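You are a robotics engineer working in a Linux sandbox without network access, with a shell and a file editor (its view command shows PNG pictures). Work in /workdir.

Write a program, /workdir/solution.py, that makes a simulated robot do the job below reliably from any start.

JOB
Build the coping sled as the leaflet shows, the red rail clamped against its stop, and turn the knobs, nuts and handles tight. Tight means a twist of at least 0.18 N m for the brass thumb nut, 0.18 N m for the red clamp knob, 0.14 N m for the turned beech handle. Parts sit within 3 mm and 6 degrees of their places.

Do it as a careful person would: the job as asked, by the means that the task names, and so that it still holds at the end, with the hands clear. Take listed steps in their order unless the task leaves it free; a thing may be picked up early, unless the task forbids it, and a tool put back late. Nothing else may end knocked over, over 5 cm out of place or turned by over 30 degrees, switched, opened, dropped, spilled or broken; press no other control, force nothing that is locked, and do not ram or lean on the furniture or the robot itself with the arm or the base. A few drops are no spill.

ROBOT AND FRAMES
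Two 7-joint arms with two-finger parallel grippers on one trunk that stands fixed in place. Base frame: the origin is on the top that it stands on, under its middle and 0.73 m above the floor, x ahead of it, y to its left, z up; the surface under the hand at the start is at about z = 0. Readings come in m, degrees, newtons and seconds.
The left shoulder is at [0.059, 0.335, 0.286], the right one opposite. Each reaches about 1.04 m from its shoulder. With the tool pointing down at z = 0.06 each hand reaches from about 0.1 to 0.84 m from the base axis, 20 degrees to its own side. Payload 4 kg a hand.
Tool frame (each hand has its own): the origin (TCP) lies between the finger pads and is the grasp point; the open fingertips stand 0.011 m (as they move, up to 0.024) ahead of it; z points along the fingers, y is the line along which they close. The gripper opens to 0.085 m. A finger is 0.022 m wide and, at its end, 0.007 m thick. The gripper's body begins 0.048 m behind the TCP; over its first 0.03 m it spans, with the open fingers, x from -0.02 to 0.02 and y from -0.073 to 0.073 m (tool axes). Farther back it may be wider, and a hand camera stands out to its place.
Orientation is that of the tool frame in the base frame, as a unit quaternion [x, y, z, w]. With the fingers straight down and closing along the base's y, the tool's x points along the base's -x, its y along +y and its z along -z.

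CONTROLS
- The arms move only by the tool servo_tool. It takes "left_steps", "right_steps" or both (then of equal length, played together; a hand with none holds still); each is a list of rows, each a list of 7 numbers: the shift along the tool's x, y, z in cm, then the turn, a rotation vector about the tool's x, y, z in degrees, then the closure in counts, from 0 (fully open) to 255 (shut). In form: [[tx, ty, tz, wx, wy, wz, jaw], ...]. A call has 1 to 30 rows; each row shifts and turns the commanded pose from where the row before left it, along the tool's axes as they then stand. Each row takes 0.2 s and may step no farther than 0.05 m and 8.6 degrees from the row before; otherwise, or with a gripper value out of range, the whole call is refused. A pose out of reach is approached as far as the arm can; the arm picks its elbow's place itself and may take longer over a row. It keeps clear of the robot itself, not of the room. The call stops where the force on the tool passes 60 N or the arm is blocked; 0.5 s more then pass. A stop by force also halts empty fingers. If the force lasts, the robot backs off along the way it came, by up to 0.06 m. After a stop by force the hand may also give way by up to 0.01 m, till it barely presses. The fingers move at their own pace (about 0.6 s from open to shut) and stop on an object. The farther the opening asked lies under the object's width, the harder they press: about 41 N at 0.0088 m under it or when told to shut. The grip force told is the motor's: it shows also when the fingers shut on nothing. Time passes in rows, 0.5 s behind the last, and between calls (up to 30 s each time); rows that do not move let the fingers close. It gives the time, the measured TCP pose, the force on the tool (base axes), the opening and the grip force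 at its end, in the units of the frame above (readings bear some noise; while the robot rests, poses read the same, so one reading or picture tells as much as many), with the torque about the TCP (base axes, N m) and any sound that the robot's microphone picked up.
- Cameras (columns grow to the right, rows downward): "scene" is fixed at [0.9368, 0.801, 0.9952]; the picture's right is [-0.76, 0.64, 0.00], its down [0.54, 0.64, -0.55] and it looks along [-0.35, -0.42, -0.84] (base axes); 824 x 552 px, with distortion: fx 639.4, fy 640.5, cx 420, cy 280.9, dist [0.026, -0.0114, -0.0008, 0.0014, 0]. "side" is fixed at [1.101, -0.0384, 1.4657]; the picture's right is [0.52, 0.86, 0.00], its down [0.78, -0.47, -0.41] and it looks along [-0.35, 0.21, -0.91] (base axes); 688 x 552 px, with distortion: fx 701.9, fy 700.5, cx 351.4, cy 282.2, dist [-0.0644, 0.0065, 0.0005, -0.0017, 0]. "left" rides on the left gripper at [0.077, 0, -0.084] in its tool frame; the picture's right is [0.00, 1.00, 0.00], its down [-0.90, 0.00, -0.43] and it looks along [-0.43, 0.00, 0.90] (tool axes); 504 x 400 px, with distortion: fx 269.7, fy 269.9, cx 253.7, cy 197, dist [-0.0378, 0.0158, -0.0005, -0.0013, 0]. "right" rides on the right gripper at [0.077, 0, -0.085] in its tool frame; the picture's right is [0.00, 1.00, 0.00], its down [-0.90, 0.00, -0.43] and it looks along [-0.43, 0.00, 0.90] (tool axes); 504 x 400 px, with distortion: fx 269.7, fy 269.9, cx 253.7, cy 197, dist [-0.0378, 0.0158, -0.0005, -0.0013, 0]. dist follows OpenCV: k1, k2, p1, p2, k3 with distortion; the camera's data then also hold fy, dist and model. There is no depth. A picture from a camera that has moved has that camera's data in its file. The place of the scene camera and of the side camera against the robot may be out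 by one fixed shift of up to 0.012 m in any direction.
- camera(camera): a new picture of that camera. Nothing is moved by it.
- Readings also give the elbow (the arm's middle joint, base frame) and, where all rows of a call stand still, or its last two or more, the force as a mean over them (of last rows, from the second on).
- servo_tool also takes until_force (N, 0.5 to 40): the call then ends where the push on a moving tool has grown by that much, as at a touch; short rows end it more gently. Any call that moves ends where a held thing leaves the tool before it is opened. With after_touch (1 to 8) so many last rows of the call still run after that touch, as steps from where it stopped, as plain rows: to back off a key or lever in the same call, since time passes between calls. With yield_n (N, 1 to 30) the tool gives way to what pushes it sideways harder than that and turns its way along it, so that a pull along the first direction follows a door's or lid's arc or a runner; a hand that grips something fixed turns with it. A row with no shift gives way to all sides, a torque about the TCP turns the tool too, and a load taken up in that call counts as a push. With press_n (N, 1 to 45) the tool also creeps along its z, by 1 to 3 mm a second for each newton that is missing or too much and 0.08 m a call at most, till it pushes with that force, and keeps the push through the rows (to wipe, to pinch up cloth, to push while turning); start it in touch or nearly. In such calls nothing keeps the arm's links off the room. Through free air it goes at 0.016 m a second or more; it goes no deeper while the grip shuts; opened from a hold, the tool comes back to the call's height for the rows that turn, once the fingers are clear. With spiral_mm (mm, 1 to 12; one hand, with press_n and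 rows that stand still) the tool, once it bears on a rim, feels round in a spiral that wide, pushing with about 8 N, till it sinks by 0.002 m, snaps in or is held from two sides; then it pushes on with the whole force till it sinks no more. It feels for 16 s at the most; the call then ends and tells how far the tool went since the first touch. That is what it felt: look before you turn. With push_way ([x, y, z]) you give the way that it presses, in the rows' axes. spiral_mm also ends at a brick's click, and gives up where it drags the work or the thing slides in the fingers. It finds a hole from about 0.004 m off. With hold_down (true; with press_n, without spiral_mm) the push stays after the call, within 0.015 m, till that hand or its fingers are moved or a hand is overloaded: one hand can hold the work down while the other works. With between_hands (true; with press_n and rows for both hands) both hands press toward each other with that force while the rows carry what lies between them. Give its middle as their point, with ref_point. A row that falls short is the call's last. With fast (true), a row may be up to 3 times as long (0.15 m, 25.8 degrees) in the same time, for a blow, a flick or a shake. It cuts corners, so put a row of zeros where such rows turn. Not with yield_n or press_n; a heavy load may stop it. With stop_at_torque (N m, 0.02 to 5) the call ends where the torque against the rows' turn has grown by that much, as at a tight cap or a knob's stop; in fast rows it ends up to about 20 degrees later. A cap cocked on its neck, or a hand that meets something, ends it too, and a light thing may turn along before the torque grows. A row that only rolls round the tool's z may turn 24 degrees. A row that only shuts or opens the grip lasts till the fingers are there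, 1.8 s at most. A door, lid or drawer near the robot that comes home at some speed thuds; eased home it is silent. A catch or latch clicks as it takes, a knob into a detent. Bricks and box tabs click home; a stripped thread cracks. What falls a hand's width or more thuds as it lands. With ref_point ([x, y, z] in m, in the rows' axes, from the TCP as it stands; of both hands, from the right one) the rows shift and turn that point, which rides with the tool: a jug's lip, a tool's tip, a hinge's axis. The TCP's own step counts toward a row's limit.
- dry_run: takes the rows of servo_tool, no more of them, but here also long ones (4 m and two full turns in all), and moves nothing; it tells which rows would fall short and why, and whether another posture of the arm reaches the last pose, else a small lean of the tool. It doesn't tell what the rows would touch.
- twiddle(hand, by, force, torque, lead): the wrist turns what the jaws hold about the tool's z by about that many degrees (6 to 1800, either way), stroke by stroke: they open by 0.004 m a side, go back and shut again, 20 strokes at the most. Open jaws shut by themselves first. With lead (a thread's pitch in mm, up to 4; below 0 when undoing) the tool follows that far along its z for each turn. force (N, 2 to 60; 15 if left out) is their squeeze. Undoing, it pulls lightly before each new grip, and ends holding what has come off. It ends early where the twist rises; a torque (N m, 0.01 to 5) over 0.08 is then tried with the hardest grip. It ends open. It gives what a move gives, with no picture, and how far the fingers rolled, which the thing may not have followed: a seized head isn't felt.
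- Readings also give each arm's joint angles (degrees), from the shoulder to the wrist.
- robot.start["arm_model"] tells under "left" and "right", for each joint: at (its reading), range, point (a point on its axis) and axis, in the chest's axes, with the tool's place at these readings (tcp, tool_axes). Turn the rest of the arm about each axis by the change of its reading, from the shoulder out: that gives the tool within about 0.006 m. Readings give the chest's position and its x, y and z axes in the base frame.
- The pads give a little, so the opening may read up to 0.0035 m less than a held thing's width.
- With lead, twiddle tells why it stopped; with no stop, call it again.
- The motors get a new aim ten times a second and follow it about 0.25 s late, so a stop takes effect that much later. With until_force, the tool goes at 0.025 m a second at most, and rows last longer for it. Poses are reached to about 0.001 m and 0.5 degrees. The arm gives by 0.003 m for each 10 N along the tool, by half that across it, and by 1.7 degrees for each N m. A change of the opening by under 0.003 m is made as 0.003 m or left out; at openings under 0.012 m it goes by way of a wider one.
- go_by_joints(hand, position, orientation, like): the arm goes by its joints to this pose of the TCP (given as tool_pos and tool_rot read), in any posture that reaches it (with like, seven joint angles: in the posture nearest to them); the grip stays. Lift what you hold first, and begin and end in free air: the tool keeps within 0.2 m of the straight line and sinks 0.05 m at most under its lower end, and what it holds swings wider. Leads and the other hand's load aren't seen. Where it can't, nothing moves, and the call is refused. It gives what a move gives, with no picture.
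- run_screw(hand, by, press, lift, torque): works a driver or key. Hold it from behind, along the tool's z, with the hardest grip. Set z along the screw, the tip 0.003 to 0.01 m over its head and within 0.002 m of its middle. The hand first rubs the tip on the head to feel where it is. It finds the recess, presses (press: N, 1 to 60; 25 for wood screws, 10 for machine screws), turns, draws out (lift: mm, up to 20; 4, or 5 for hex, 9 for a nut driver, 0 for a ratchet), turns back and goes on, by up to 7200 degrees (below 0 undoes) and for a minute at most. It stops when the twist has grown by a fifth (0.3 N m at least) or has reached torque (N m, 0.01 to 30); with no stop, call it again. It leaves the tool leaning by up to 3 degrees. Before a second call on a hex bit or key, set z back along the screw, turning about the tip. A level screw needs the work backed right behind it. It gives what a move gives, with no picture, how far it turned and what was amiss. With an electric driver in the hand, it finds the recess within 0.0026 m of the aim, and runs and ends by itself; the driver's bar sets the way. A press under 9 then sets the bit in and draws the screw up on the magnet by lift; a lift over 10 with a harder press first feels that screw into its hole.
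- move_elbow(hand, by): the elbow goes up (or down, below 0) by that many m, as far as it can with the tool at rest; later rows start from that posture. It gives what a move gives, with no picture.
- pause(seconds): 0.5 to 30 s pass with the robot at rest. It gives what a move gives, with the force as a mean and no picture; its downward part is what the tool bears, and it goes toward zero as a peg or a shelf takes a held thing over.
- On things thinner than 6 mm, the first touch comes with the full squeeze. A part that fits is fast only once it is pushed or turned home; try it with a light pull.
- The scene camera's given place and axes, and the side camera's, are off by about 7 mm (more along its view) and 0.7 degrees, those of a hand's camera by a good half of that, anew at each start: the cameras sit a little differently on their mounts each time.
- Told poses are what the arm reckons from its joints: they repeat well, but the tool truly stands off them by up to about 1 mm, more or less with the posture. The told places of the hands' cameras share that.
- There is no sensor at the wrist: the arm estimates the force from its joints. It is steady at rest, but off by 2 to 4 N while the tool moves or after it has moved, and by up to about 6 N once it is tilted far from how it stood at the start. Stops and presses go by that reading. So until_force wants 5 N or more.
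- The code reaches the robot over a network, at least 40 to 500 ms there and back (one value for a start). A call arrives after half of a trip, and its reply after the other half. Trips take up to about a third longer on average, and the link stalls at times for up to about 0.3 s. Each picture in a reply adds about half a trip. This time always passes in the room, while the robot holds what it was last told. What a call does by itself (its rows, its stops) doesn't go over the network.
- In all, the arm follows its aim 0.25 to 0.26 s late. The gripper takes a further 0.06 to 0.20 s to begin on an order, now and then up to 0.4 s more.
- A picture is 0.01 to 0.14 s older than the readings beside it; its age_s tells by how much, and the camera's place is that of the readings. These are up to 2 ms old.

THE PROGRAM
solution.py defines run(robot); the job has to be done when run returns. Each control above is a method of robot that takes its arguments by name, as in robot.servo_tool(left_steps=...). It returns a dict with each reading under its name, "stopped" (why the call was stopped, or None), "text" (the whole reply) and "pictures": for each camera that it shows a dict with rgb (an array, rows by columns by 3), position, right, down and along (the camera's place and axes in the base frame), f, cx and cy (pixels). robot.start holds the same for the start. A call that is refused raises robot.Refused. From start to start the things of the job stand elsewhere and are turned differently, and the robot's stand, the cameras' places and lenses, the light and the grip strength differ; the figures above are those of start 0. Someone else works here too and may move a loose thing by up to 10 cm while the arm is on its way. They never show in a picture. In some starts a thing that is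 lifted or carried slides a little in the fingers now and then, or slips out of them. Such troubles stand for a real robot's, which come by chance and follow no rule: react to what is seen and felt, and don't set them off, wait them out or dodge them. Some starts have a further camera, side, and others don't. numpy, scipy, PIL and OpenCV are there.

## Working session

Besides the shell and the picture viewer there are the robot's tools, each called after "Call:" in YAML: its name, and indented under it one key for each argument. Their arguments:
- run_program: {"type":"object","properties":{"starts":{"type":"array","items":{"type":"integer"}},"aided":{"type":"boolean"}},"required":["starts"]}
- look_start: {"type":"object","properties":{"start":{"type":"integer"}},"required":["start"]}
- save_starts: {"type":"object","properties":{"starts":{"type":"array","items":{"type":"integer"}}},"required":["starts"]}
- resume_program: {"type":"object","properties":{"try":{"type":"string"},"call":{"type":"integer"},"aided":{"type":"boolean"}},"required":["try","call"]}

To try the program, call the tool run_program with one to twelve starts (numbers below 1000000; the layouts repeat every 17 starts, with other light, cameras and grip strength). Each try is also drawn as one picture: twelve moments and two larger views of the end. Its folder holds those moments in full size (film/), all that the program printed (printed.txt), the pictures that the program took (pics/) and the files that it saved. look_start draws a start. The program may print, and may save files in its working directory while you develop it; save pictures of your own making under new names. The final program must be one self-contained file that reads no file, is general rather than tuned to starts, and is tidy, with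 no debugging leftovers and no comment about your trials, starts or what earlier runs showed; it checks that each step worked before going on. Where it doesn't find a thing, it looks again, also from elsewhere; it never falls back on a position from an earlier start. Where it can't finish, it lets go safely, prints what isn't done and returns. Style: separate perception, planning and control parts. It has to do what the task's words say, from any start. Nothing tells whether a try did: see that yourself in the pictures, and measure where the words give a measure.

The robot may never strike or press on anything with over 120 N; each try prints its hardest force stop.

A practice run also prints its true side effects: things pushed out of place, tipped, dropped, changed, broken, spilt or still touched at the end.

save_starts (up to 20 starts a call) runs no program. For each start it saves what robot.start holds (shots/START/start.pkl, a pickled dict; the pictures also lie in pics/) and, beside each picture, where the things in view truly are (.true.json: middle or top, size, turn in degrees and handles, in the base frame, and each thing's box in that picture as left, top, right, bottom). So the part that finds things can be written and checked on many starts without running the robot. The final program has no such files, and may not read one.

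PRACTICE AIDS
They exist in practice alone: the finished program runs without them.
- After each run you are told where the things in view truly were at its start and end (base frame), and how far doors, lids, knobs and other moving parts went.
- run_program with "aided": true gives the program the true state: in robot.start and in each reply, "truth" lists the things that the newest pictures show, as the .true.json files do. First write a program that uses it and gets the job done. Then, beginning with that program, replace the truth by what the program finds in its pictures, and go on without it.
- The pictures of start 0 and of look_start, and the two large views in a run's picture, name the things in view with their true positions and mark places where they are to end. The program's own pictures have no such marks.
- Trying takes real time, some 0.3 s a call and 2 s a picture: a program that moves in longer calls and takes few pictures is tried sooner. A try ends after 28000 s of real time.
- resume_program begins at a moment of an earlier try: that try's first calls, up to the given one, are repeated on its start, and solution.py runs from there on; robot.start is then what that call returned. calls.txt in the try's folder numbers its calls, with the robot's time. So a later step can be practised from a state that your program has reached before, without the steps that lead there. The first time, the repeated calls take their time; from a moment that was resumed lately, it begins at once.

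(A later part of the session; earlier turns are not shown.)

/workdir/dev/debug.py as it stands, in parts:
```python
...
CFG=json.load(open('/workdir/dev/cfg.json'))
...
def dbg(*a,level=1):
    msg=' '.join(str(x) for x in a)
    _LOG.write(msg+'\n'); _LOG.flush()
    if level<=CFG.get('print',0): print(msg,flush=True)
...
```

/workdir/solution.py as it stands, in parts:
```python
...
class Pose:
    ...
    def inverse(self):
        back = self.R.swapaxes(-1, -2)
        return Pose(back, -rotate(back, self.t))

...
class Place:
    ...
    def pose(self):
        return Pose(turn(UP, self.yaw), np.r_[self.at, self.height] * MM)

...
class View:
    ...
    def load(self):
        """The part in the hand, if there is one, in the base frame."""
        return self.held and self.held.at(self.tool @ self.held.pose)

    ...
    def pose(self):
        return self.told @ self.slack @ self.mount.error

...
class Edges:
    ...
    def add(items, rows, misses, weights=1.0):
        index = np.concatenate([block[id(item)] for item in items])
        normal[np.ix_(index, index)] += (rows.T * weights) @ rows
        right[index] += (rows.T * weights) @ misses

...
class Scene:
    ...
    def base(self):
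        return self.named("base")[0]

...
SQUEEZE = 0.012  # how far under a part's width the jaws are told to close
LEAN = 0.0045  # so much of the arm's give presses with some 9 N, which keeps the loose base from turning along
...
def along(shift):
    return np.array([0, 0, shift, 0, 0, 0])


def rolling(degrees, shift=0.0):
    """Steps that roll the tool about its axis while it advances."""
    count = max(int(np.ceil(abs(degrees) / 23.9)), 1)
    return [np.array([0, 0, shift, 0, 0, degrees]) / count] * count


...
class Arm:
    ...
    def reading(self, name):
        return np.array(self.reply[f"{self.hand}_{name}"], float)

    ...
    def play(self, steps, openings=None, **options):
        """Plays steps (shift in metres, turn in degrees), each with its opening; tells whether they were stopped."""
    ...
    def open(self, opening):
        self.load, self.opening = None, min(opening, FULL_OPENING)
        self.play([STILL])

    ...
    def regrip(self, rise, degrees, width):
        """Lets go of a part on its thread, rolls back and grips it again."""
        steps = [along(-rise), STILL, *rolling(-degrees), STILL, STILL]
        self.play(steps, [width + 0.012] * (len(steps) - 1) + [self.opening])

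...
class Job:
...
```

```bash
cd /workdir; cat build.py; cat dev/debug.py; echo ------; cat dev/exp.py | head -60; for r in runs/0{18,19,20}*; do echo $r $(grep -m1 'gripped w 26' $r/log.txt | awk '{print $5}') $(awk '/STEP 16/,/STEP 18/' $r/log.txt | grep 'move nut' | cut -c1-50 | tr '\n' ' '); done
```

```text
import glob,sys,re
dev=len(sys.argv)>1
s=''.join(open(f).read() for f in sorted(glob.glob('/workdir/src/*.py')))
if dev: s+='\n\n'+open('/workdir/dev/debug.py').read()
else:
    s=''.join(l for l in s.splitlines(True) if not l.rstrip().endswith('#DEBUG'))
    s=s.replace('\n          self.','\n        self.')
compile(s,'solution.py','exec')
open('/workdir/solution.py','w').write(s); print(len(s.splitlines()),'lines')
# appended to the dev build only
import pickle, os, json, sys, time
CFG=json.load(open('/workdir/dev/cfg.json'))
_ALL=list(LEAFLET)
if CFG.get('only'): LEAFLET[:]=[_ALL[k] for k in CFG['only']]
_T0=time.time(); _LOG=open('log.txt','w'); _N=[0]; _JOB=[None]
def dbg(*a,level=1):
    msg=' '.join(str(x) for x in a)
    _LOG.write(msg+'\n'); _LOG.flush()
    if level<=CFG.get('print',0): print(msg,flush=True)
def _clock(job): return max(a.reply['clock'] for a in job.arms.values())
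def _overlay(view,things,others,scale=2):
    im=cv2.resize(np.clip(view.smooth,0,255).astype(np.uint8),None,fx=scale,fy=scale,interpolation=cv2.INTER_CUBIC)
    for t in things:
        e=find_edges(t,view,[o for o in others if o is not t] if not getattr(t,'_held',0) else [],2)
        uv=(view.project(e.points)+0.5)*scale-0.5
        good=e.clearness*np.exp(-e.offsets**2/2)
        for (u,v),g in zip(uv,good): cv2.circle(im,(int(round(u*8)),int(round(v*8))),8,(0,255,0) if g>0.4 else (255,0,255),-1,cv2.LINE_AA,3)
    return im
def dbg_views(tag,views,things,others=None):
    for v in views:
        _N[0]+=1
        cv2.imwrite(f'v{_N[0]:03d}_{tag}.jpg',_overlay(v,things,things if others is None else others)[...,::-1],[1,85])
def _d(a,b,R=np.eye(3)):
    s=a.step_from(b); return f'{(s[3:]*1000).round(1)} {np.degrees(s[:3]).round(1)}'
def dbg_watch(scene,arm,view,part,before):
    msg=f'   w{_N[0]+1:03d} base {scene.base.score:.2f}/{scene.base.exposed:.0f} {_d(scene.base.pose,before[0])} slack {((view.tool.t-arm.told.t)*1000).round(1)}'
    things=[scene.base]
    if part: msg+=f' | {part.name} {part.score:.2f} {_d(part.pose,before[1])}'; things.append(part)
    if arm.load:
        msg+=f' | held {arm.load.score:.2f} {_d(arm.load.pose,before[2])}'; l=view.load; l._held=1; things.append(l)
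    dbg(msg,level=2); dbg_views('watch',[view],things,scene.things)
def dbg_move(job,m):
    tk=m.start@m.grip; en=m.end@m.grip
    dbg(f'  t={_clock(job):.0f} move {m.part.name} {m.part.pose.t.round(3)} tilt {m.part.pose.tilt:.0f} sc {m.part.score:.2f} {m.hand} c{m.cost:.1f} tilts {180-tk.tilt:.0f}/{180-en.tilt:.0f} w{m.width*1000:.0f} gaps {m.take_gap*1000:.0f}/{m.leave_gap*1000:.0f} drop {m.drop*1000:.0f} -> {"place" if m.goal.place else "rest %.0f %s"%(m.end.tilt,m.end.t.round(3))}')
_P=lambda p:None if p is None else (p.R,p.t)
_U=lambda p:None if p is None else Pose(*p)
def dbg_step(job,place):
    k=_ALL.index(place)
    if k>=CFG.get('stop',99): return False
    st=dict(k=k,things=[(t.name,_P(t.pose),t.score,_P(t.on_base),t.rests,[_ALL.index(t.place)] if t.place else []) for t in job.scene.things],
        arms={h:(_P(a.mount.told),_P(a.mount.error),a.mount.cast,_P(a.correction),a.opening,a.parked) for h,a in job.arms.items()},clock=_clock(job))
    pickle.dump(st,open(f'state{k:02d}.pkl','wb'))
    dbg(f'STEP {k} {place.name} clock {_clock(job)} real {time.time()-_T0:.0f} cpu {time.process_time():.0f}')
    return True
def dbg_resume(job):
    _JOB[0]=job
    r=job.arms['left'].robot.start
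    if r['clock']<1: return False
    import glob
    best=None
    for f in glob.glob(f"/workdir/runs/{CFG.get('resume','*')}/state*.pkl"):
        st=pickle.load(open(f,'rb'))
        if st['clock']<r['clock']+0.3 and (best is None or st['clock']>best['clock']): best=st
    dbg('resume at',r['clock'],'from state',best['k'],best['clock'],level=0)
    for n,p,sc,ob,rests,pl in best['things']:
        t=Thing(n,KINDS[n].shape,_U(p),sc,_U(ob),_ALL[pl[0]] if pl else None,rests); job.scene.things.append(t)
    for h,(told,err,cast,cor,op,parked) in best['arms'].items():
        a=job.arms[h]; a.mount=Mount(_U(told),_U(err),cast); a.correction=_U(cor); a.opening=op; a.parked=parked
    return True
_STD=('clock','left_','right_','chest','left joints allow','right joints allow')
class _Spy:
    def __init__(s,r): s._r=r; s.start=r.start; s.Refused=r.Refused
    def __getattr__(s,n):
        f=getattr(s._r,n)
        def g(**k):
            r=f(**k)
            if n!='camera':
                x=[l for l in r['text'].splitlines() if l.strip() and not l.startswith(_STD)]
                x=[l for l in x if not l.startswith('Done')]
                if x: dbg('   >>',' | '.join(x)[:260],level=2)
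            return r
        return g
_run=run
def run(robot):
    robot=_Spy(robot)
    if CFG.get('exp'):
        job=Job(robot); dbg_resume(job); g=dict(globals()); g.update(job=job,robot=robot); exec(open(CFG['exp']).read(),g)
    else: _run(robot)

def dbg_after_screw(job,move):
    if not CFG.get('undo'): return
    arm=job.arms[move.hand]; w=move.width; lobed=move.part.name=='knob'
    def tz(n=4):
        v=[arm.twist]
        for k in range(n-1): arm.play([STILL]); v.append(arm.twist)
        return np.mean(v)
    def steps(tag,deg,n):
        out=[];z=[]
        for k in range(n):
            arm.play(rolling(deg)); out.append(tz()); z.append(arm.pose.t[2])
        dbg('  ',tag,np.round(out,2),'F',arm.reading('contact_force'),'w',arm.width,'dz',round((z[-1]-z[0])*1000,1),'j7',arm.roll,level=0)
    op=arm.opening; load=arm.load; arm.load=None
    dbg(move.part.name,level=0)
    arm.opening=w+0.012; arm.play([STILL]*2)
    if arm.roll>0: arm.play(rolling(-60))
    z0=job.seat(replace(move)).t[2] if False else None
    v=[]
    for k in range(8): arm.play([STILL]); v.append(arm.twist)
    dbg('   rest',np.round(v,2),level=0)
    steps('free fwd',4,6); steps('free back',-4,6)
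    arm.opening=op; arm.play([STILL]*3); arm.play([along(LEAN)])
    if move.part.name=='nut': steps('slip fwd',4,14)
    arm.play([along(0.004)])
    steps('undo',-2,14); steps('loose back',-4,4); steps('redo',4,14)
    arm.play([along(-0.004-LEAN)])
    arm.opening=w+0.012; arm.play([STILL]*2)
    r=arm.robot.twiddle(hand=arm.hand,by=90,torque=0.25,lead=move.goal.place.pitch); arm.reply=r
    dbg('   twiddle',[l for l in r['text'].splitlines() if not l.startswith(_STD)],level=0)
    arm.opening=op; arm.play([STILL]*3); arm.load=load


def dbg_final(scene,views,built):
    dbg_views('final',views,scene.things)
    for p in built:
        s=scene.seen_again(p,views)
        dbg('   final',p.name,'kept',np.round(p.place.misses(p.on_base),1),'seen',s and (round(s.score,2),np.round(p.place.misses(scene.on_base(s)),1)))

_survey=Job.survey; _learn=Scene.learn
def _s(job,attempt):
    if not job.scene.things and dbg_resume(job): return None
    return _survey(job,attempt)
Job.survey=_s
Scene.learn=lambda scene,views: True if views is None else _learn(scene,views)

_START=os.path.basename(os.getcwd()).split('start')[-1]
_SRNG=np.random.default_rng(int(_START) if _START.isdigit() else 0); _SLIPPED=collections.Counter(); _PICN=[0]
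_look=Arm.look; _play=Arm.play; _take=Job.take; _review=Scene.review; _follow=Scene.follow
def _l(arm):
    v=_look(arm); v.n=_PICN[0]; v.hand=arm.hand; _PICN[0]+=1; return v
def _t(job,move):
    r=_take(job,move); k=_ALL.index(job.scene.open_places[0])
    job.arms[move.hand].slip_now=r and _SLIPPED[k]<1 and _SRNG.random()<CFG.get('slip',{}).get(_START,0)
    job.arms[move.hand].slip_key=k
    return r
def _p(arm,steps,openings=None,**o):
    if arm.load and getattr(arm,'slip_now',False) and not o and not openings and arm.pose.t[2]>0.1 and np.abs(np.sum(steps,0)[:2]).max()>0.03 and len(steps)>4:
        k=int(_SRNG.integers(0,len(steps)-2)); w=arm.width+0.01; name=arm.load.name; arm.load=None; arm.slip_now=False; _SLIPPED[arm.slip_key]+=1
        _play(arm,steps[:k+3],[arm.opening]*k+[w]*len(steps[k:k+3])); arm.opening=w
        dbg('   INJECTED slip at',arm.pose.t.round(3))
        raise Mishap(f"the {name} slipped out",arm.pose.t)
    return _play(arm,steps,openings,**o)
_SN=[0]
def _snap(scene,views,**more):
    _SN[0]+=1
    pickle.dump(dict(things=[(t.name,_P(t.pose),t.score,_P(t.on_base),t.rests,[_ALL.index(t.place)] if t.place else []) for t in scene.things],
        views=[(v.n,v.hand,v.width,v.held and (v.held.name,_P(v.held.pose))) for v in views],mounts={v.hand:(_P(v.mount.told),_P(v.mount.error),v.mount.cast) for v in views},**more),open(f'snap{_N[0]+1:03d}.pkl','wb'))
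def _r(scene,views,area,load=None):
    _snap(scene,views,area=area,load=load and load.name); scene._in=1
    try: return _review(scene,views,area,load)
    finally: scene._in=0
def _fo(scene,views,reach,part=None,prior=resting):
    if not getattr(scene,'_in',0): _snap(scene,views,reach=reach,part=scene.things.index(part) if part in scene.things else None,prior=prior.__name__)
    return _follow(scene,views,reach,part,prior)
Arm.look=_l; Arm.play=_p; Job.take=_t; Scene.review=_r; Scene.follow=_fo
------
from basic import *
import re
def state(s): return pickle.load(open(f'/workdir/data/state{s}.pkl','rb'))['t']
def get(s,name,k=0): return [(R,t) for n,R,t in state(s) if n==name][k]
def yaw_of(R): return np.degrees(np.arctan2(R[1,0],R[0,0]))
def tip(w): return 0.011+np.sqrt(0.0575**2-(0.037-(0.085-w)/2)**2)-0.044
def counts(w): return int(round(255*(1-w/0.0851)))
def extra(rep):
    return ' | '.join(l for l in rep['text'].split('\n') if l.strip() and not re.match(r'(left_|right_|chest|clock)',l))
def show(A,tag):
    r=A.rep;h=A.h
    print(tag,'t',r['clock'],'p',r[h+'_tool_pos'],'F',r[h+'_contact_force'],'T',r[h+'_torque'],'w',r[h+'_width'],'g',r[h+'_grasp_force'],'j7',r[h+'_joint angles'][6],extra(r)[:400],flush=True)
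def jaw(A,w,n=1):
    A.jaw=counts(w); A.rows([[0]*6+[A.jaw]]*n)
def exact(A,p,R):
    travel(A,p,R,hold=1); A.go(p,R,hold=1)
def up(A,z): A.go([A.p[0],A.p[1],z],A.R)
def twid(A,**k):
    A.upd(A.r.twiddle(hand=A.h,**k)); A.jaw=counts(A.rep[A.h+'_width']); show(A,f'twiddle {k}')
runs/018_start26 29.9 t=884 move nut [0.61 0.517 0.016] tilt 0 sc 0.8 t=1037 move nut [0.719 0.509 0.014] tilt 89 sc 0 t=1085 move nut [0.596 0.665 0.013] tilt 89 sc 0 t=1122 move nut [0.598 0.667 0.008] tilt 0 sc 0.
runs/018_start27 40.3 t=1083 move nut [0.565 0.541 0.017] tilt 0 sc 0. t=1246 move nut [0.596 0.454 0.017] tilt 0 sc 0.
runs/018_start28 20.5 t=856 move nut [0.672 0.543 0.016] tilt 0 sc 0.8 t=1018 move nut [0.538 0.555 0.016] tilt 0 sc 0.
runs/018_start29 26.9 t=1032 move nut [0.67 0.511 0.017] tilt 0 sc 0. t=1194 move nut [0.612 0.489 0.017] tilt 0 sc 0.
runs/019_start30 24.5 t=1113 move nut [0.56 0.539 0.017] tilt 0 sc 0. t=1311 move nut [0.715 0.454 0.01 ] tilt 14 sc 0 t=1342 move nut [0.569 0.395 0.016] tilt 0 sc 0.
runs/019_start31 19.9 t=859 move nut [0.648 0.483 0.017] tilt 0 sc 0.7 t=1098 move nut [0.562 0.421 0.017] tilt 0 sc 0.
runs/019_start32 30.3 t=1974 move nut [0.603 0.516 0.016] tilt 0 sc 0. t=2157 move nut [0.663 0.513 0.016] tilt 0 sc 0. t=2181 move nut [0.663 0.512 0.016] tilt 0 sc 0.
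runs/019_start33 32.3 t=853 move nut [0.61 0.56 0.017] tilt 0 sc 0.6 t=1009 move nut [0.674 0.593 0.017] tilt 0 sc 0.
runs/020_start36 21.7 t=1196 move nut [0.661 0.515 0.017] tilt 0 sc 0. t=1386 move nut [0.601 0.513 0.016] tilt 0 sc 0.
runs/020_start37 45.2 t=890 move nut [0.595 0.504 0.017] tilt 0 sc 0.7 t=1032 move nut [0.663 0.49 0.017] tilt 0 sc 0.
runs/020_start39 32.8 t=909 move nut [0.633 0.544 0.016] tilt 0 sc 0.7 t=1060 move nut [0.684 0.511 0.017] tilt 0 sc 0.
runs/020_start40 28.9 t=1364 move nut [0.556 0.511 0.016] tilt 0 sc 0. t=1598 move nut [0.715 0.521 0.011] tilt 41 sc 0 t=1628 move nut [0.617 0.491 0.016] tilt 0 sc 0.
```

```bash
cd /workdir; cp solution.py data/solution_clean_v1.py; cat > dev/nut1.py <<'E'
# aided experiment: true angle of the nut against torque
import json
def nut_angle(arm):
    r=arm.robot.camera(camera=arm.hand); t=r.get('truth') or []
    if isinstance(t,dict): t=t.get('things',t.get(arm.hand,list(t.values())[0]))
    if not globals().get('_shown'):
        globals()['_shown']=1; dbg('TRUTH',json.dumps(r.get('truth'))[:3000])
    best=None
    for x in t:
        if 'nut' in x['name']:
            p=np.array(x.get('middle',x.get('top')))
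            if np.linalg.norm((p-arm.pose.t)[:2])<0.01: best=x
    if best is None: return None
    return [v for k,v in best.items() if 'turn' in k][0]
def series(arm,tag,deg,n,every=1,stop=9):
    rows=[]
    for k in range(n):
        arm.play(rolling(deg)); a=nut_angle(arm) if k%every==every-1 else None
        rows.append((float(arm.roll),float(arm.twist),a,arm.width,float(arm.reading('contact_force')[2]),float(arm.reading('grasp_force')),round(arm.pose.t[2],4)))
        if arm.twist>stop: break
    dbg('SERIES',tag,json.dumps(rows))
_screw=Job.screw
def screw(job,move,turns):
    arm,place=job.arms[move.hand],move.goal.place
    try: a=nut_angle(arm)
    except Exception as e: dbg('ERR',repr(e)); a=None
    dbg('NUT angle',a,'clock',job.clock)
    full=arm.opening
    if a is not None and arm.reading('grasp_force')>28:
        arm.opening=move.width-0.0022
        global SQUEEZE; keep=SQUEEZE; SQUEEZE=0.0022
        arm.regrip(0,0,move.width); dbg('weak grip',arm.reading('grasp_force'),arm.width)
        _screw(job,move,turns); SQUEEZE=keep
    else: _screw(job,move,turns)
    if a is None: return
    dbg('AFTER screw angle',nut_angle(arm),'clock',job.clock,'grip',arm.reading('grasp_force'))
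    load,arm.load=arm.load,None
    low=job.scene.base.pose.t[2]+place.pose.t[2]
    low=(job.scene.base.pose@place.pose@load.pose.inverse()).t[2]
    arm.opening=full
    back=60*round((arm.roll+20)/60)
    arm.regrip(low-arm.pose.t[2],back,move.width)
    dbg('REGRIP angle',nut_angle(arm),'grip',arm.reading('grasp_force'))
    arm.play([along(LEAN)])
    series(arm,'more',2,25,stop=0.6)
    series(arm,'undo',-3,34)
    arm.regrip(low-arm.pose.t[2],0,move.width); arm.play([along(LEAN)])
    series(arm,'redo',2,50,stop=0.6)
    dbg('END clock',job.clock)
    arm.play([along(-LEAN/2)]); arm.load=load
    job.tightened.add(place)
Job.screw=screw
E
cat >> dev/debug.py <<'E'
if CFG.get('patch'): exec(open(CFG['patch']).read())
E
echo '{"print":0,"stop":99,"limit":3000,"only":[11,12,13,14,15,16,17],"patch":"/workdir/dev/nut1.py"}' > dev/cfg.json; python3 build.py dev; python3 - <<'E'
import json,glob
f=sorted(glob.glob('/workdir/shots/*/*.true.json')+glob.glob('/workdir/shots/*/pics/*.true.json'))[0]; print(f); print(open(f).read()[:700])
E
grep -n 'LEAFLET' src/*.py | grep -v '^src/14'
```

```text
2452 lines
/workdir/shots/0/pics/000_left.true.json
{"time_s": 0.0, "things": [{"name": "sled base", "centre": [0.565, 0.226, 0.037], "size": [0.29, 0.18, 0.074], "yaw": 176.0, "tilt": 0, "foot_top_z": [0.0, 0.074], "box": [12, 151, 144, 300]}, {"name": "amber visor", "centre": [0.563, -0.251, 0.023], "size": [0.28, 0.048, 0.008], "yaw": -174.0, "tilt": 0, "foot_top_z": [0.019, 0.027]}, {"name": "red trial rail", "centre": [0.491, -0.182, 0.02], "size": [0.036, 0.166, 0.022], "yaw": 96.0, "tilt": 0, "foot_top_z": [0.009, 0.031]}, {"name": "pine backer block", "centre": [0.64, -0.154, 0.02], "size": [0.036, 0.076, 0.022], "yaw": -88.0, "tilt": 0, "foot_top_z": [0.009, 0.031]}, {"name":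 "clamp bar", "centre": [0.514, 0.393, 0.015], "size": [0.1
src/26_scene.py:45:        return [place for place in LEAFLET if all(thing.place is not place for thing in self.things)]
src/50_job.py:237:        redone = any(LEAFLET.index(other.place) > LEAFLET.index(place) for other in scene.built)
```

```bash
cd /workdir; python3 - <<'E'
import re
s=open('dev/nut1.py').read()
s=s.replace("p=np.array(x.get('middle',x.get('top')))","p=np.array(x['centre'])").replace("return [v for k,v in best.items() if 'turn' in k][0]","return best['yaw']")
open('dev/nut1.py','w').write(s)
import json
t=json.load(open('shots/0/pics/000_left.true.json'))['things']; print(len(t),[x['name'] for x in t]); print([x for x in t if 'nut' in x['name']])
E
grep -n 'unsecured' -A4 src/26_scene.py | head -12
```

```text
16 ['sled base', 'amber visor', 'red trial rail', 'pine backer block', 'clamp bar', 'walnut fence block', 'yellow locking peg', 'black collar', 'visor pillar', 'nylon washer', 'walnut fence block', 'yellow locking peg', 'black collar', 'visor pillar', 'nylon washer', 'brass thumb nut']
[{'name': 'walnut fence block', 'centre': [0.656, -0.012, 0.014], 'size': [0.04, 0.076, 0.012], 'yaw': 167.0, 'tilt': 10, 'foot_top_z': [0.0, 0.027], 'box': [-9, 258, 14, 279]}, {'name': 'walnut fence block', 'centre': [0.541, -0.088, 0.015], 'size': [0.04, 0.076, 0.012], 'yaw': 96.0, 'tilt': 0, 'foot_top_z': [0.009, 0.021]}, {'name': 'brass thumb nut', 'centre': [0.627, 0.482, 0.017], 'size': [0.027, 0.027, 0.016], 'yaw': -5.0, 'tilt': 0, 'foot_top_z': [0.009, 0.025], 'box': [222, 253, 236, 268]}]
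48:    def unsecured(self):
49-        """The parts that are built in but that nothing holds yet."""
50-        clamped = all(bar.place for bar in self.named("bar"))
51-        return [part for part in self.named("backer", "rail", "peg") if part.place and not clamped]
52-
--
196:        for part in self.out_of_place(self.unsecured, views):
197-            part.place = part.on_base = None
198-        doubtful = []
199-        for part in self.loose:
200-            in_area = all(low - 0.02 < at < high + 0.02 for at, (low, high) in zip(part.pose.t, area))
```

Call:
run_program:
  starts: [31,37,49]
  aided: true

```text
start 31: the program ran to its end; ended at 911 s after 520 calls; force stops 0; side effects: sled nut0 on the floor; picture: runs/023_start31/film.png
truly, at the start (base frame, m): sled base middle [0.544, 0.162, 0.037], turned 177.0 degrees; amber visor middle [0.553, -0.25, 0.023], turned -177.0 degrees; red trial rail middle [0.507, -0.184, 0.02], turned -90.0 degrees; pine backer block middle [0.679, -0.155, 0.02], turned 16.0 degrees; clamp bar middle [0.498, 0.362, 0.015], turned 15.0 degrees; walnut fence block middle [0.684, -0.058, 0.015], turned 28.0 degrees; yellow locking peg middle [0.496, -0.027, 0.022], turned -154.0 degrees; black collar middle [0.487, 0.484, 0.014], turned 156.0 degrees; visor pillar middle [0.643, 0.378, 0.029], turned -161.0 degrees; nylon washer middle [0.674, 0.439, 0.02], turned 92.0 degrees; walnut fence block middle [0.51, -0.093, 0.015], turned 126.0 degrees; yellow locking peg middle [0.581, 0.017, 0.022], turned -180.0 degrees; black collar middle [0.432, 0.419, 0.014], turned 100.0 degrees; visor pillar middle [0.708, 0.378, 0.029], turned 101.0 degrees; nylon washer middle [0.614, 0.437, 0.02], turned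 92.0 degrees; brass thumb nut middle [0.648, 0.483, 0.017], turned -51.0 degrees
truly, at the end (base frame, m): sled base middle [0.545, 0.162, 0.037], turned 177.0 degrees; amber visor middle [0.541, 0.096, 0.057], turned 177.0 degrees; red trial rail middle [0.507, -0.184, 0.02], turned -90.0 degrees; pine backer block middle [0.679, -0.155, 0.02], turned 16.0 degrees; clamp bar middle [0.498, 0.362, 0.015], turned 15.0 degrees; walnut fence block middle [0.684, -0.058, 0.015], turned 28.0 degrees; yellow locking peg middle [0.496, -0.027, 0.022], turned -154.0 degrees; black collar middle [0.487, 0.484, 0.014], turned 156.0 degrees; visor pillar middle [0.657, 0.091, 0.033], turned -178.0 degrees; nylon washer middle [0.656, 0.09, 0.063], turned 55.0 degrees; walnut fence block middle [0.51, -0.093, 0.015], turned 126.0 degrees; yellow locking peg middle [0.581, 0.017, 0.022], turned -180.0 degrees; black collar middle [0.431, 0.419, 0.014], turned 100.0 degrees; visor pillar middle [0.427, 0.102, 0.033], turned 72.0 degrees; nylon washer middle [0.427, 0.102, 0.064], turned 51.0 degrees; brass thumb nut middle [0.07, -1.081, -0.716], turned 62.0 degrees
Looking again: the visor slipped out.
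Looking again: the visor slipped out.
Looking again: the nut slipped out.
Not built in: nut.

start 37: the program ran to its end; ended at 806 s after 582 calls; force stops 0; side effects: none; picture: runs/023_start37/film.png
truly, at the start (base frame, m): sled base middle [0.57, 0.19, 0.037], turned -16.0 degrees; amber visor middle [0.571, -0.243, 0.023], turned -178.0 degrees; red trial rail middle [0.503, -0.169, 0.02], turned 92.0 degrees; pine backer block middle [0.667, -0.162, 0.02], turned 92.0 degrees; clamp bar middle [0.451, 0.379, 0.015], turned -179.0 degrees; walnut fence block middle [0.677, -0.01, 0.012], turned -86.0 degrees; yellow locking peg middle [0.402, -0.065, 0.022], turned -174.0 degrees; black collar middle [0.496, 0.451, 0.014], turned -49.0 degrees; visor pillar middle [0.409, 0.417, 0.029], turned 136.0 degrees; nylon washer middle [0.656, 0.444, 0.02], turned 91.0 degrees; walnut fence block middle [0.545, -0.054, 0.015], turned -160.0 degrees; yellow locking peg middle [0.593, 0.064, 0.007], turned -178.0 degrees; black collar middle [0.555, 0.415, 0.014], turned 172.0 degrees; visor pillar middle [0.447, 0.42, 0.029], turned -31.0 degrees; nylon washer middle [0.596, 0.444, 0.02], turned 91.0 degrees; brass thumb nut middle [0.663, 0.49, 0.017], turned 135.0 degrees
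truly, at the end (base frame, m): sled base middle [0.571, 0.191, 0.037], turned -17.0 degrees; amber visor middle [0.59, 0.254, 0.057], turned -17.0 degrees; red trial rail middle [0.503, -0.169, 0.02], turned 92.0 degrees; pine backer block middle [0.667, -0.162, 0.02], turned 92.0 degrees; clamp bar middle [0.451, 0.379, 0.015], turned -179.0 degrees; walnut fence block middle [0.677, -0.01, 0.012], turned -86.0 degrees; yellow locking peg middle [0.402, -0.065, 0.022], turned -174.0 degrees; black collar middle [0.496, 0.451, 0.014], turned -49.0 degrees; visor pillar middle [0.48, 0.287, 0.033], turned 119.0 degrees; nylon washer middle [0.48, 0.287, 0.063], turned 79.0 degrees; walnut fence block middle [0.545, -0.054, 0.015], turned -160.0 degrees; yellow locking peg middle [0.593, 0.064, 0.007], turned -178.0 degrees; black collar middle [0.555, 0.415, 0.014], turned 172.0 degrees; visor pillar middle [0.7, 0.221, 0.033], turned -4.0 degrees; nylon washer middle [0.7, 0.222, 0.063], turned 50.0 degrees; brass thumb nut middle [0.7, 0.221, 0.074], turned 111.0 degrees
The sled is built.

start 49: the program ran to its end; ended at 1073 s after 648 calls; force stops 0; side effects: none; picture: runs/023_start49/film.png
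truly, at the start (base frame, m): sled base middle [0.568, 0.201, 0.037], turned 165.0 degrees; amber visor middle [0.553, -0.257, 0.023], turned -178.0 degrees; red trial rail middle [0.486, -0.182, 0.02], turned 92.0 degrees; pine backer block middle [0.65, -0.176, 0.02], turned 92.0 degrees; clamp bar middle [0.453, 0.399, 0.015], turned 178.0 degrees; walnut fence block middle [0.678, -0.08, 0.015], turned -20.0 degrees; yellow locking peg middle [0.389, 0.044, 0.007], turned 12.0 degrees; black collar middle [0.557, 0.377, 0.014], turned 8.0 degrees; visor pillar middle [0.492, 0.516, 0.029], turned -23.0 degrees; nylon washer middle [0.66, 0.453, 0.02], turned 88.0 degrees; walnut fence block middle [0.51, -0.1, 0.015], turned -116.0 degrees; yellow locking peg middle [0.58, -0.064, 0.031], turned 165.0 degrees; black collar middle [0.536, 0.524, 0.014], turned -5.0 degrees; visor pillar middle [0.36, 0.497, 0.008], turned -92.0 degrees; nylon washer middle [0.6, 0.455, 0.02], turned 88.0 degrees; brass thumb nut middle [0.663, 0.513, 0.017], turned 88.0 degrees
truly, at the end (base frame, m): sled base middle [0.567, 0.202, 0.037], turned 165.0 degrees; amber visor middle [0.549, 0.139, 0.057], turned -15.0 degrees; red trial rail middle [0.486, -0.182, 0.02], turned 92.0 degrees; pine backer block middle [0.65, -0.176, 0.02], turned 92.0 degrees; clamp bar middle [0.452, 0.399, 0.015], turned 177.0 degrees; walnut fence block middle [0.678, -0.08, 0.015], turned -20.0 degrees; yellow locking peg middle [0.389, 0.044, 0.007], turned 12.0 degrees; black collar middle [0.557, 0.377, 0.014], turned 8.0 degrees; visor pillar middle [0.661, 0.108, 0.033], turned -64.0 degrees; nylon washer middle [0.66, 0.108, 0.063], turned 62.0 degrees; walnut fence block middle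 [0.51, -0.1, 0.015], turned -116.0 degrees; yellow locking peg middle [0.58, -0.064, 0.031], turned 165.0 degrees; black collar middle [0.536, 0.524, 0.014], turned -5.0 degrees; visor pillar middle [0.439, 0.168, 0.033], turned 22.0 degrees; nylon washer middle [0.438, 0.168, 0.063], turned 38.0 degrees; brass thumb nut middle [0.66, 0.108, 0.074], turned 29.0 degrees
The sled is built.
```

```bash
cd /workdir; grep -v 'SERIES\|TRUTH' runs/023_start31/log.txt | awk '/STEP 16/,0' | cut -c1-190 | grep -v 'stroke\|twists\|>>' | head -40; for s in 31 37 49; do echo == $s; grep 'NUT\|AFTER\|REGRIP\|weak\|END\|tight with\|gripped w 26' runs/023_start$s/log.txt | cut -c1-150; done
```

```text
STEP 16 nut clock 296.4 real 419 cpu 38
  t=296 move nut [0.648 0.483 0.017] tilt 0 sc 0.83 left c0.1 tilts 0/0 w26 gaps 8/4 drop 0 -> place
   fly left rows 11 z 0.114 miss 1.4 0.3 j [65.  5. 65. -4.]
   w032 base 0.72/35 [-0.2 -1.5 -0. ] [ 0.  -0.   0.2] slack [ 0.1 -0.6 -0. ] | nut 0.72 [ 0.1 -0.5  0. ] [-0.1  0.2 -0. ]
   gripped w 26.6/26.2 F 19.6 off [0.5 0.1 0.3]
   MISHAP the nut slipped out
   fly left rows 14 z 0.240 miss 1.1 0.1 j [72. -0. 74.  6.]
   fly right rows 15 z 0.241 miss 1.2 0.4 j [24. 16. 93. 45.]
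   fly right rows 12 z 0.170 miss 0.7 0.3 j [ 27.   6.  90. -39.]
   fly right rows 12 z 0.171 miss 0.2 0.3 j [  27.   -6.   90. -122.]
   fly right rows 34 z 0.170 miss 0.7 0.5 j [ 25.  23.  92. 137.]
   looked round [0.656 0.089 0.119] missing {'nut': 1}
  t=336 move nut [0.562 0.421 0.017] tilt 0 sc 0.84 left c0.1 tilts 0/0 w26 gaps 8/4 drop 0 -> place
   fly right rows 25 z 0.240 miss 2.4 0.5 j [91. -6. 67.  6.]
   fly left rows 12 z 0.240 miss 0.4 0.1 j [88. 18. 54. 54.]
   w037 base 0.16/1 [ 0.  0. -0.] [-0. -0. -0.] slack [-0.3 -0.5 -0. ] | nut 0.70 [ 0.  -0.3  0. ] [ 0.1 -0.   0. ]
   gripped w 26.3/26.2 F 19.1 off [-0.  -0.3 -0.4]
   fly left rows 9 z 0.121 miss 3.8 0.5 j [54.  7. 72. -8.]
   w038 base 0.71/122 [ 0.2 -0.5  0. ] [ 0.  -0.  -0.1] slack [ 0.1 -0.9 -0.2] | held 0.61 [-0.2 -0.  -0.1] [ 0.  -0.2  0. ]
   w039 base 0.70/99 [ 0.1  0.  -0. ] [ 0. -0. -0.] slack [ 0.  -0.8 -0.2] | held 0.58 [-0. -0. -0.] [ 0.  -0.2  0. ]
   aim miss [ 0.02 -0.01] [-0.16  0.24 -0.32]
   in: above 5.4 (depth 5.9 travel 8.4) side [ 0.  -0.3] F [ 1.9 -0.3 -1.1]
NUT angle None clock 373.5
   screw from j7 -7.8 above 5.4 to go 2160
   tight with -222 deg to go, above -3.9
   fly left rows 2 z 0.114 miss 0.3 0.2 j [ 54.  -9.  71. -78.]
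   w040 base 0.67/74 [ 0.2  0.2 -0. ] [-0.   0.  -0.2] slack [ 0.3 -0.2  0.1] | nut 0.68 [0.4 1.  4.9] [-0.   0.5 -0.1]
   left nut seen True 0.68 caught False misses [1.2 1.  0.2]
STEP 17 nut clock 529.8 real 949 cpu 48
   NO PLAN
   fly left rows 15 z 0.240 miss 1.2 0.1 j [72. -4. 75.  8.]
   fly right rows 14 z 0.239 miss 1.1 0.1 j [126.   4.  45.  53.]
   fly right rows 12 z 0.170 miss 1.2 0.4 j [128.   1.  45. -24.]
   fly right rows 12 z 0.170 miss 1.2 0.3 j [ 132.   -0.   44. -106.]
   fly right rows 34 z 0.170 miss 0.9 0.4 j [133.   1.  44. 152.]
   fly right rows 12 z 0.210 miss 1.4 0.3 j [80. -0. 68. 52.]
   fly right rows 5 z 0.210 miss 1.3 0.5 j [42. -2. 86. 61.]
   fly right rows 12 z 0.210 miss 0.2 0.5 j [ 62. -16.  77. -15.]
   fly right rows 5 z 0.210 miss 0.4 0.2 j [ 93. -11.  63. -20.]
   fly right rows 12 z 0.210 miss 0.5 0.3 j [ 98. -21.  64. -89.]
== 31
   gripped w 26.6/26.2 F 19.6 off [0.5 0.1 0.3]
   gripped w 26.3/26.2 F 19.1 off [-0.  -0.3 -0.4]
NUT angle None clock 373.5
   tight with -222 deg to go, above -3.9
== 37
   gripped w 26.5/26.2 F 45.2 off [-0.2  0.6 -0. ]
NUT angle None clock 268.2
   tight with -94 deg to go, above -4.1
   gripped w 26.1/26.2 F 44.6 off [0.  0.3 0.3]
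NUT angle 149.0 clock 415.9
weak grip 17.0 0.0261
   tight with -936 deg to go, above -4.1
AFTER screw angle 122.0 clock 643.5 grip 18.6
REGRIP angle 122.0 grip 44.9
END clock 782.9
== 49
   gripped w 26.4/26.2 F 24.7 off [-0.   0.3  0.5]
NUT angle 58.0 clock 399.5
AFTER screw angle 26.0 clock 668.8 grip 25.1
REGRIP angle 26.0 grip 24.9
END clock 873.2
   gripped w 26.4/26.2 F 24.3 off [ 0.2 -0.3  0.5]
NUT angle None clock 913.4
   tight with -136 deg to go, above -4.5
```

```bash
cd /workdir; python3 - <<'E'
import json,numpy as np,cv2
for s in (37,49):
    for l in open(f'runs/023_start{s}/log.txt'):
        if l.startswith('SERIES'):
            _,tag,js=l.split(' ',2); r=json.loads(js)
            print(s,tag,'grip',r[0][5])
            print('  j7 ',' '.join('%5.0f'%x[0] for x in r))
            print('  T  ',' '.join('%5.2f'%x[1] for x in r))
            print('  ang',' '.join('%5s'%(int(x[2]) if x[2] is not None else '-') for x in r))
            print('  w  ',' '.join('%5.1f'%(x[3]*1000) for x in r))
            print('  Fz ',' '.join('%5.1f'%(x[4]) for x in r))
E
```

```text
37 more grip 45.0
  j7     -9    -7    -5    -3    -2     0     2     4     6     8    10    11    13    14    16    18    20    21    23    25    27    29    31    32    34
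  T    0.34  0.35  0.33 -0.01  0.26  0.29  0.13  0.18  0.06  0.18  0.25  0.29  0.39  0.44  0.45  0.47  0.59  0.59  0.50  0.44  0.41  0.43  0.37  0.29  0.24
  ang   121   121   120   120   120   120   120   120   120   120   120   119   119   118   117   115   114   113   113   113   112   112   112   111   111
  w    26.9  26.9  26.9  26.9  26.9  26.9  26.9  26.9  26.5  26.5  26.1  26.1  26.1  26.5  26.5  26.5  26.5  26.5  26.9  26.9  26.9  26.9  26.9  26.9  26.9
  Fz   10.4   9.4   9.9   9.2   7.7   9.4   7.2   7.0   7.0   7.5   6.9   6.6   6.4   4.9   6.4   6.1   5.6   4.0   4.9   5.3   5.2   5.4   5.9   6.2   5.6
37 undo grip 44.4
  j7     33    30    27    25    21    19    16    14    11     8     6     3     0    -3    -5    -8   -11   -14   -17   -20   -22   -25   -28   -30   -33   -36   -38   -41   -44   -47   -49   -52   -55   -58
  T   -0.38 -0.14 -0.05 -0.12 -0.12 -0.10 -0.16 -0.36 -0.31 -0.36 -0.35 -0.31 -0.24 -0.09 -0.17 -0.09 -0.17 -0.07 -0.06 -0.05 -0.04 -0.18 -0.05  0.03  0.04  0.01  0.00 -0.01 -0.01  0.05 -0.02 -0.02  0.03  0.05
  ang   112   112   112   113   113   113   113   114   116   119   121   124   127   131   133   137   140   143   146   149   152   155   158   161   164   167   170   173   176   179  -178  -175  -172  -168
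  w    26.9  26.9  26.9  26.9  26.5  26.5  26.1  26.1  26.5  26.5  26.5  26.5  26.5  26.5  26.5  26.5  26.5  26.5  26.5  26.5  26.5  26.5  26.5  26.5  26.5  26.5  26.5  26.5  26.5  26.5  26.5  26.5  26.5  26.5
  Fz    4.7   6.1   2.5   3.8   2.6   3.8   5.4   4.6   2.6   3.8   5.0   4.8   4.4   4.0   3.4   5.0   4.2   4.1   4.5   3.6   3.9   5.2   4.4   5.4   3.7   4.0   3.5   4.6   4.8   3.1   4.6   4.7   4.6   4.3
37 redo grip 44.6
  j7    -56   -54   -53   -51   -49   -46   -44   -42   -41   -39   -37   -35   -34   -32   -30   -28   -27   -25   -23   -21   -19   -18   -16   -14   -12   -11    -9    -7    -5    -3    -2     0     2     4     6     7     9    11    12    14    16    18    19    21    23    25    27    29    30    32
  T   -0.06 -0.09  0.00 -0.12  0.07  0.08  0.02 -0.06  0.05  0.09  0.00 -0.02  0.09  0.06  0.07  0.13  0.02  0.08  0.11 -0.03  0.10  0.13  0.09  0.18  0.21  0.08  0.01  0.22  0.04  0.21  0.08  0.20  0.23  0.31  0.19  0.31  0.33  0.36  0.38  0.37  0.40  0.42  0.47  0.34  0.41  0.20  0.44  0.22  0.26  0.34
  ang  -170  -172  -174  -176  -178   180   178   176   174   172   170   168   166   164   163   160   159   157   155   153   151   149   147   145   144   142   140   138   136   134   132   131   129   128   126   124   123   121   120   118   117   115   114   113   113   113   112   112   112   111
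  w    26.5  26.1  26.1  26.1  26.1  26.1  26.1  26.1  26.1  26.1  26.1  26.1  26.1  26.1  26.1  26.1  26.1  26.1  26.1  26.1  26.1  26.1  26.1  26.1  26.1  26.1  26.1  26.1  26.1  26.1  26.1  26.1  26.1  26.1  26.1  26.1  26.1  26.1  26.1  26.5  26.5  26.5  26.5  26.5  26.5  26.9  26.9  26.9  26.9  26.9
  Fz    5.8   5.6   5.9   6.8   6.3   6.6   7.0   6.7   7.0   6.3   6.7   6.2   6.1   6.7   5.9   5.7   6.7   5.8   5.6   8.0   7.1   7.7   8.0   7.3   7.5   6.1   5.9   6.1   6.5   7.5   6.5   6.3   5.2   6.3   7.0   6.7   6.7   5.7   6.3   7.6   7.1   7.3   7.1   4.9   4.5   5.2   6.0   5.4   3.5   3.6
49 more grip 24.8
  j7    -30   -28   -27   -25   -23   -21   -19   -17   -15   -14   -12   -10    -8    -7    -5    -3    -1     1     2     4     6     8    10    12    14
  T    0.22  0.19  0.16  0.22  0.13  0.13  0.20  0.19  0.10  0.18  0.23  0.28  0.32  0.37  0.32  0.33  0.31  0.31  0.23  0.23  0.22  0.13  0.11  0.10  0.08
  ang    26    26    25    25    25    25    25    25    25    25    25    25    25    25    24    24    24    24    24    24    24    24    24    24    24
  w    26.8  26.8  26.8  26.8  26.8  26.8  26.8  26.4  26.4  26.4  26.0  26.0  26.4  26.4  26.4  26.8  26.8  26.8  26.8  26.8  26.8  26.8  26.8  26.4  26.4
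  Fz    7.6   7.0   5.7   4.7   4.8   4.6   5.0   3.7   4.9   4.6   5.1   5.2   4.6   4.5   5.8   4.3   4.7   4.1   4.1   3.9   3.6   3.7   4.3   4.0   3.6
49 undo grip 25.0
  j7     12     9     6     3     1    -2    -5    -8   -10   -13   -15   -18   -20   -23   -27   -29   -32   -35   -38   -40   -42   -45   -48   -50   -53   -56   -59   -61   -64   -67   -69   -72   -74   -77
  T   -0.14 -0.13 -0.09 -0.10 -0.01 -0.10 -0.01 -0.04 -0.17 -0.31 -0.26 -0.27 -0.17 -0.17 -0.03 -0.07 -0.01  0.02  0.00 -0.07 -0.13 -0.21 -0.13 -0.06 -0.13  0.09  0.01  0.02  0.00  0.04 -0.15 -0.20 -0.21 -0.19
  ang    24    25    25    25    25    25    25    25    26    26    27    27    27    28    28    28    28    28    28    29    29    29    30    30    31    31    31    32    32    32    32    32    34    37
  w    26.4  26.8  26.8  26.8  26.8  26.8  26.4  26.4  26.0  26.0  26.4  26.4  26.8  26.8  26.8  26.8  26.8  26.4  26.4  26.0  26.0  26.4  26.4  26.8  26.8  26.8  26.8  26.8  26.4  26.4  26.0  26.0  26.0  26.0
  Fz    3.9   3.6   2.0   1.7   1.7   1.2   0.3   2.3   0.5   0.8   0.8   1.2   1.1   1.8   1.2   1.4   1.8   1.7   0.7   0.7   0.6   1.8   1.2   0.5   0.5   1.2   0.8   1.1   0.8   1.6   1.7   1.6   0.5   0.4
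49 redo grip 25.4
  j7    -76   -74   -73   -71   -69   -67   -65   -64   -62   -60   -58   -56   -54   -52   -52   -50   -48   -46   -45   -43   -41   -39   -37   -36   -34   -32   -30   -28   -26   -25   -23   -21   -19   -18   -16   -14   -12   -11    -9    -7    -5    -3    -1     1     3     4     6     8    10    12
  T    0.28  0.27  0.38  0.42  0.31  0.26  0.31  0.32  0.21  0.24  0.27  0.21  0.21  0.16  0.21  0.22  0.22  0.24  0.27  0.37  0.48  0.37  0.34  0.37  0.37  0.32  0.28  0.25  0.25  0.18  0.15  0.09  0.34  0.36  0.29  0.37  0.42  0.36  0.44  0.47  0.43  0.38  0.36  0.30  0.22  0.21  0.16  0.13  0.16  0.26
  ang    37    37    36    36    35    35    35    35    34    34    34    34    34    34    34    34    34    34    34    33    33    32    32    32    32    31    31    31    31    31    31    31    31    31    31    31    30    30    30    29    29    29    29    29    29    29    29    29    29    29
  w    26.0  26.0  26.4  26.4  26.4  26.8  26.8  26.8  26.8  26.8  26.8  26.8  26.8  26.8  26.4  26.4  26.0  26.0  26.0  26.4  26.4  26.4  26.8  26.8  26.8  26.8  26.8  26.8  26.8  26.8  26.4  26.4  26.0  26.0  26.0  26.0  26.4  26.4  26.4  26.8  26.8  26.8  26.8  26.8  26.8  26.8  26.4  26.4  26.4  26.0
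  Fz   11.2  10.1  10.0   8.4   8.3   7.7   6.4   6.6   7.2   7.0   6.2   5.9   5.7   4.5   5.6   5.8   5.0   4.8   4.1   4.7   4.3   4.5   4.8   4.2   4.2   5.1   3.6   3.0   4.3   4.5   4.2   4.4   4.3   3.6   3.5   2.9   1.3   1.0   1.3   1.2   1.5   1.7   1.1   1.3   1.9   0.7   0.8   0.2   0.2   0.4
```

```bash
cd /workdir; ls runs/023_start31/film; awk '$2>295 && $2<325' runs/023_start31/calls.txt; awk '/STEP 16/,0' runs/023_start31/log.txt | head -12 | cut -c1-260; grep -h -B3 'MISHAP the .* slipped' runs/0{17,18,19,20,23}*/log.txt | grep -v 'w0\|w1' | cut -c1-200 | head -70
```

```text
00_0s.png
01_27s.png
02_92s.png
03_115s.png
04_166s.png
05_208s.png
06_291s.png
07_369s.png
08_517s.png
09_662s.png
10_865s.png
11_911s.png
196 295.5 s servo_tool
197 296.4 s servo_tool
198 296.5 s camera
199 300.0 s servo_tool
200 300.1 s camera
201 301.1 s servo_tool
202 305.3 s servo_tool
203 306.3 s servo_tool
204 307.3 s servo_tool
205 308.2 s servo_tool
206 309.6 s servo_tool
207 311.0 s servo_tool
208 313.5 s servo_tool
209 317.3 s servo_tool
210 321.0 s servo_tool
211 321.1 s camera
212 324.1 s servo_tool
213 324.2 s camera
STEP 16 nut clock 296.4 real 419 cpu 38
  t=296 move nut [0.648 0.483 0.017] tilt 0 sc 0.83 left c0.1 tilts 0/0 w26 gaps 8/4 drop 0 -> place
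   fly left rows 11 z 0.114 miss 1.4 0.3 j [65.  5. 65. -4.]
   w032 base 0.72/35 [-0.2 -1.5 -0. ] [ 0.  -0.   0.2] slack [ 0.1 -0.6 -0. ] | nut 0.72 [ 0.1 -0.5  0. ] [-0.1  0.2 -0. ]
   gripped w 26.6/26.2 F 19.6 off [0.5 0.1 0.3]
   >> stopped in row 10 (left hand): the held thing left the tool; the commanded pose is now the measured one
   MISHAP the nut slipped out
   >> heard: thud, thud
   fly left rows 14 z 0.240 miss 1.1 0.1 j [72. -0. 74.  6.]
   fly right rows 15 z 0.241 miss 1.2 0.4 j [24. 16. 93. 45.]
   fly right rows 12 z 0.170 miss 0.7 0.3 j [ 27.   6.  90. -39.]
   fly right rows 12 z 0.171 miss 0.2 0.3 j [  27.   -6.   90. -122.]
   gripped w 35.9/36.1 F 35.9 off [-0.4  0.1  0.1]
   INJECTED slip at [0.568 0.194 0.13 ]
   MISHAP the rail slipped out
--
   gripped w 16.0/15.4 F 35.2 off [-0.6  0.3 -0.5]
   INJECTED slip at [0.5   0.035 0.148]
   MISHAP the peg slipped out
--
   gripped w 19.1/20.0 F 36.1 off [0.2 0.7 0.3]
   INJECTED slip at [0.565 0.369 0.122]
   MISHAP the collar slipped out
--
   gripped w 26.0/26.0 F 35.6 off [-0.6  0.1 -0.6]
   INJECTED slip at [0.567 0.181 0.121]
   MISHAP the bar slipped out
--
   gripped w 25.9/26.0 F 38.7 off [ 0.4  0.8 -0.2]
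   INJECTED slip at [0.563 0.201 0.12 ]
   MISHAP the bar slipped out
--
   gripped w 16.7/18.0 F 38.8 off [-0.7 -0.5 -0.3]
   >> heard: thud
   INJECTED slip at [0.714 0.348 0.125]
   MISHAP the pillar slipped out
--
   gripped w 48.1/47.7 F 38.6 off [-0.6 -0.3  0.6]
   INJECTED slip at [0.545 0.112 0.151]
   MISHAP the visor slipped out
--
   gripped w 25.9/26.2 F 38.8 off [-0.9  0.  -0.8]
   INJECTED slip at [0.424 0.273 0.119]
   MISHAP the nut slipped out
--
   gripped w 26.5/26.2 F 38.7 off [-0.   0.2 -0.5]
   >> heard: thud
   INJECTED slip at [0.513 0.508 0.136]
   MISHAP the nut slipped out
--
   in: above 6.2 (depth 5.9 travel 8.4) side [0.6 0.7] F [ 0.  -2.5 -0.4]
   screw from j7 14.2 above 6.2
   stroke t=1648.5 total 120 above 1.3 side [-0.1 -0.1] F [-1.2 -1.8  0.5] Tz 0.02 j7 91.0 w 0.0268 elbow z 0.46 stop False
   MISHAP the nut slipped out
--
   gripped w 26.4/26.2 F 24.6 off [ 0.6 -0.1  0.1]
   >> stopped in row 8 (left hand): the held thing left the tool; the commanded pose is now the measured one
   MISHAP the nut slipped out
--
   gripped w 31.6/32.0 F 24.6 off [-0.2  0.4 -0.5]
   >> stopped in row 4 (left hand): the held thing left the tool; the commanded pose is now the measured one
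   MISHAP the handle slipped out
--
   gripped w 15.7/15.4 F 30.3 off [-0.1 -0.2 -0.1]
   >> heard: thud | stopped in row 14 (left hand): the held thing left the tool; the commanded pose is now the measured one
   MISHAP the peg slipped out
--
   gripped w 16.8/18.0 F 29.8 off [-0.4  0.2  0.4]
   >> stopped in row 5 (left hand): the held thing left the tool; the commanded pose is now the measured one
   MISHAP the pillar slipped out
--
   w232 base 0.68/36 [ 0.8 -0.4  0. ] [-0.  -0.   0.4] slack [0.6 0.5 0.4] | nut 0.72 [-0.5 -0.1  0. ] [-0.   0.2  0. ]
   gripped w 26.4/26.2 F 29.3 off [-0.3  0.2  0. ]
   >> stopped in row 4 (left hand): the held thing left the tool; the commanded pose is now the measured one
   MISHAP the nut slipped out
--
   w247 base 0.00/0 [0. 0. 0.] [0. 0. 0.] slack [0.6 0.8 0.1] | handle 0.50 [0.4 1.6 0. ] [-0.1 -0.   0. ]
   gripped w 31.7/32.0 F 29.5 off [0.4 0.2 0.5]
   >> stopped in row 4 (left hand): the held thing left the tool; the commanded pose is now the measured one
   MISHAP the handle slipped out
--
   gripped w 16.8/18.0 F 44.4 off [-0.1  0.4  0.2]
```

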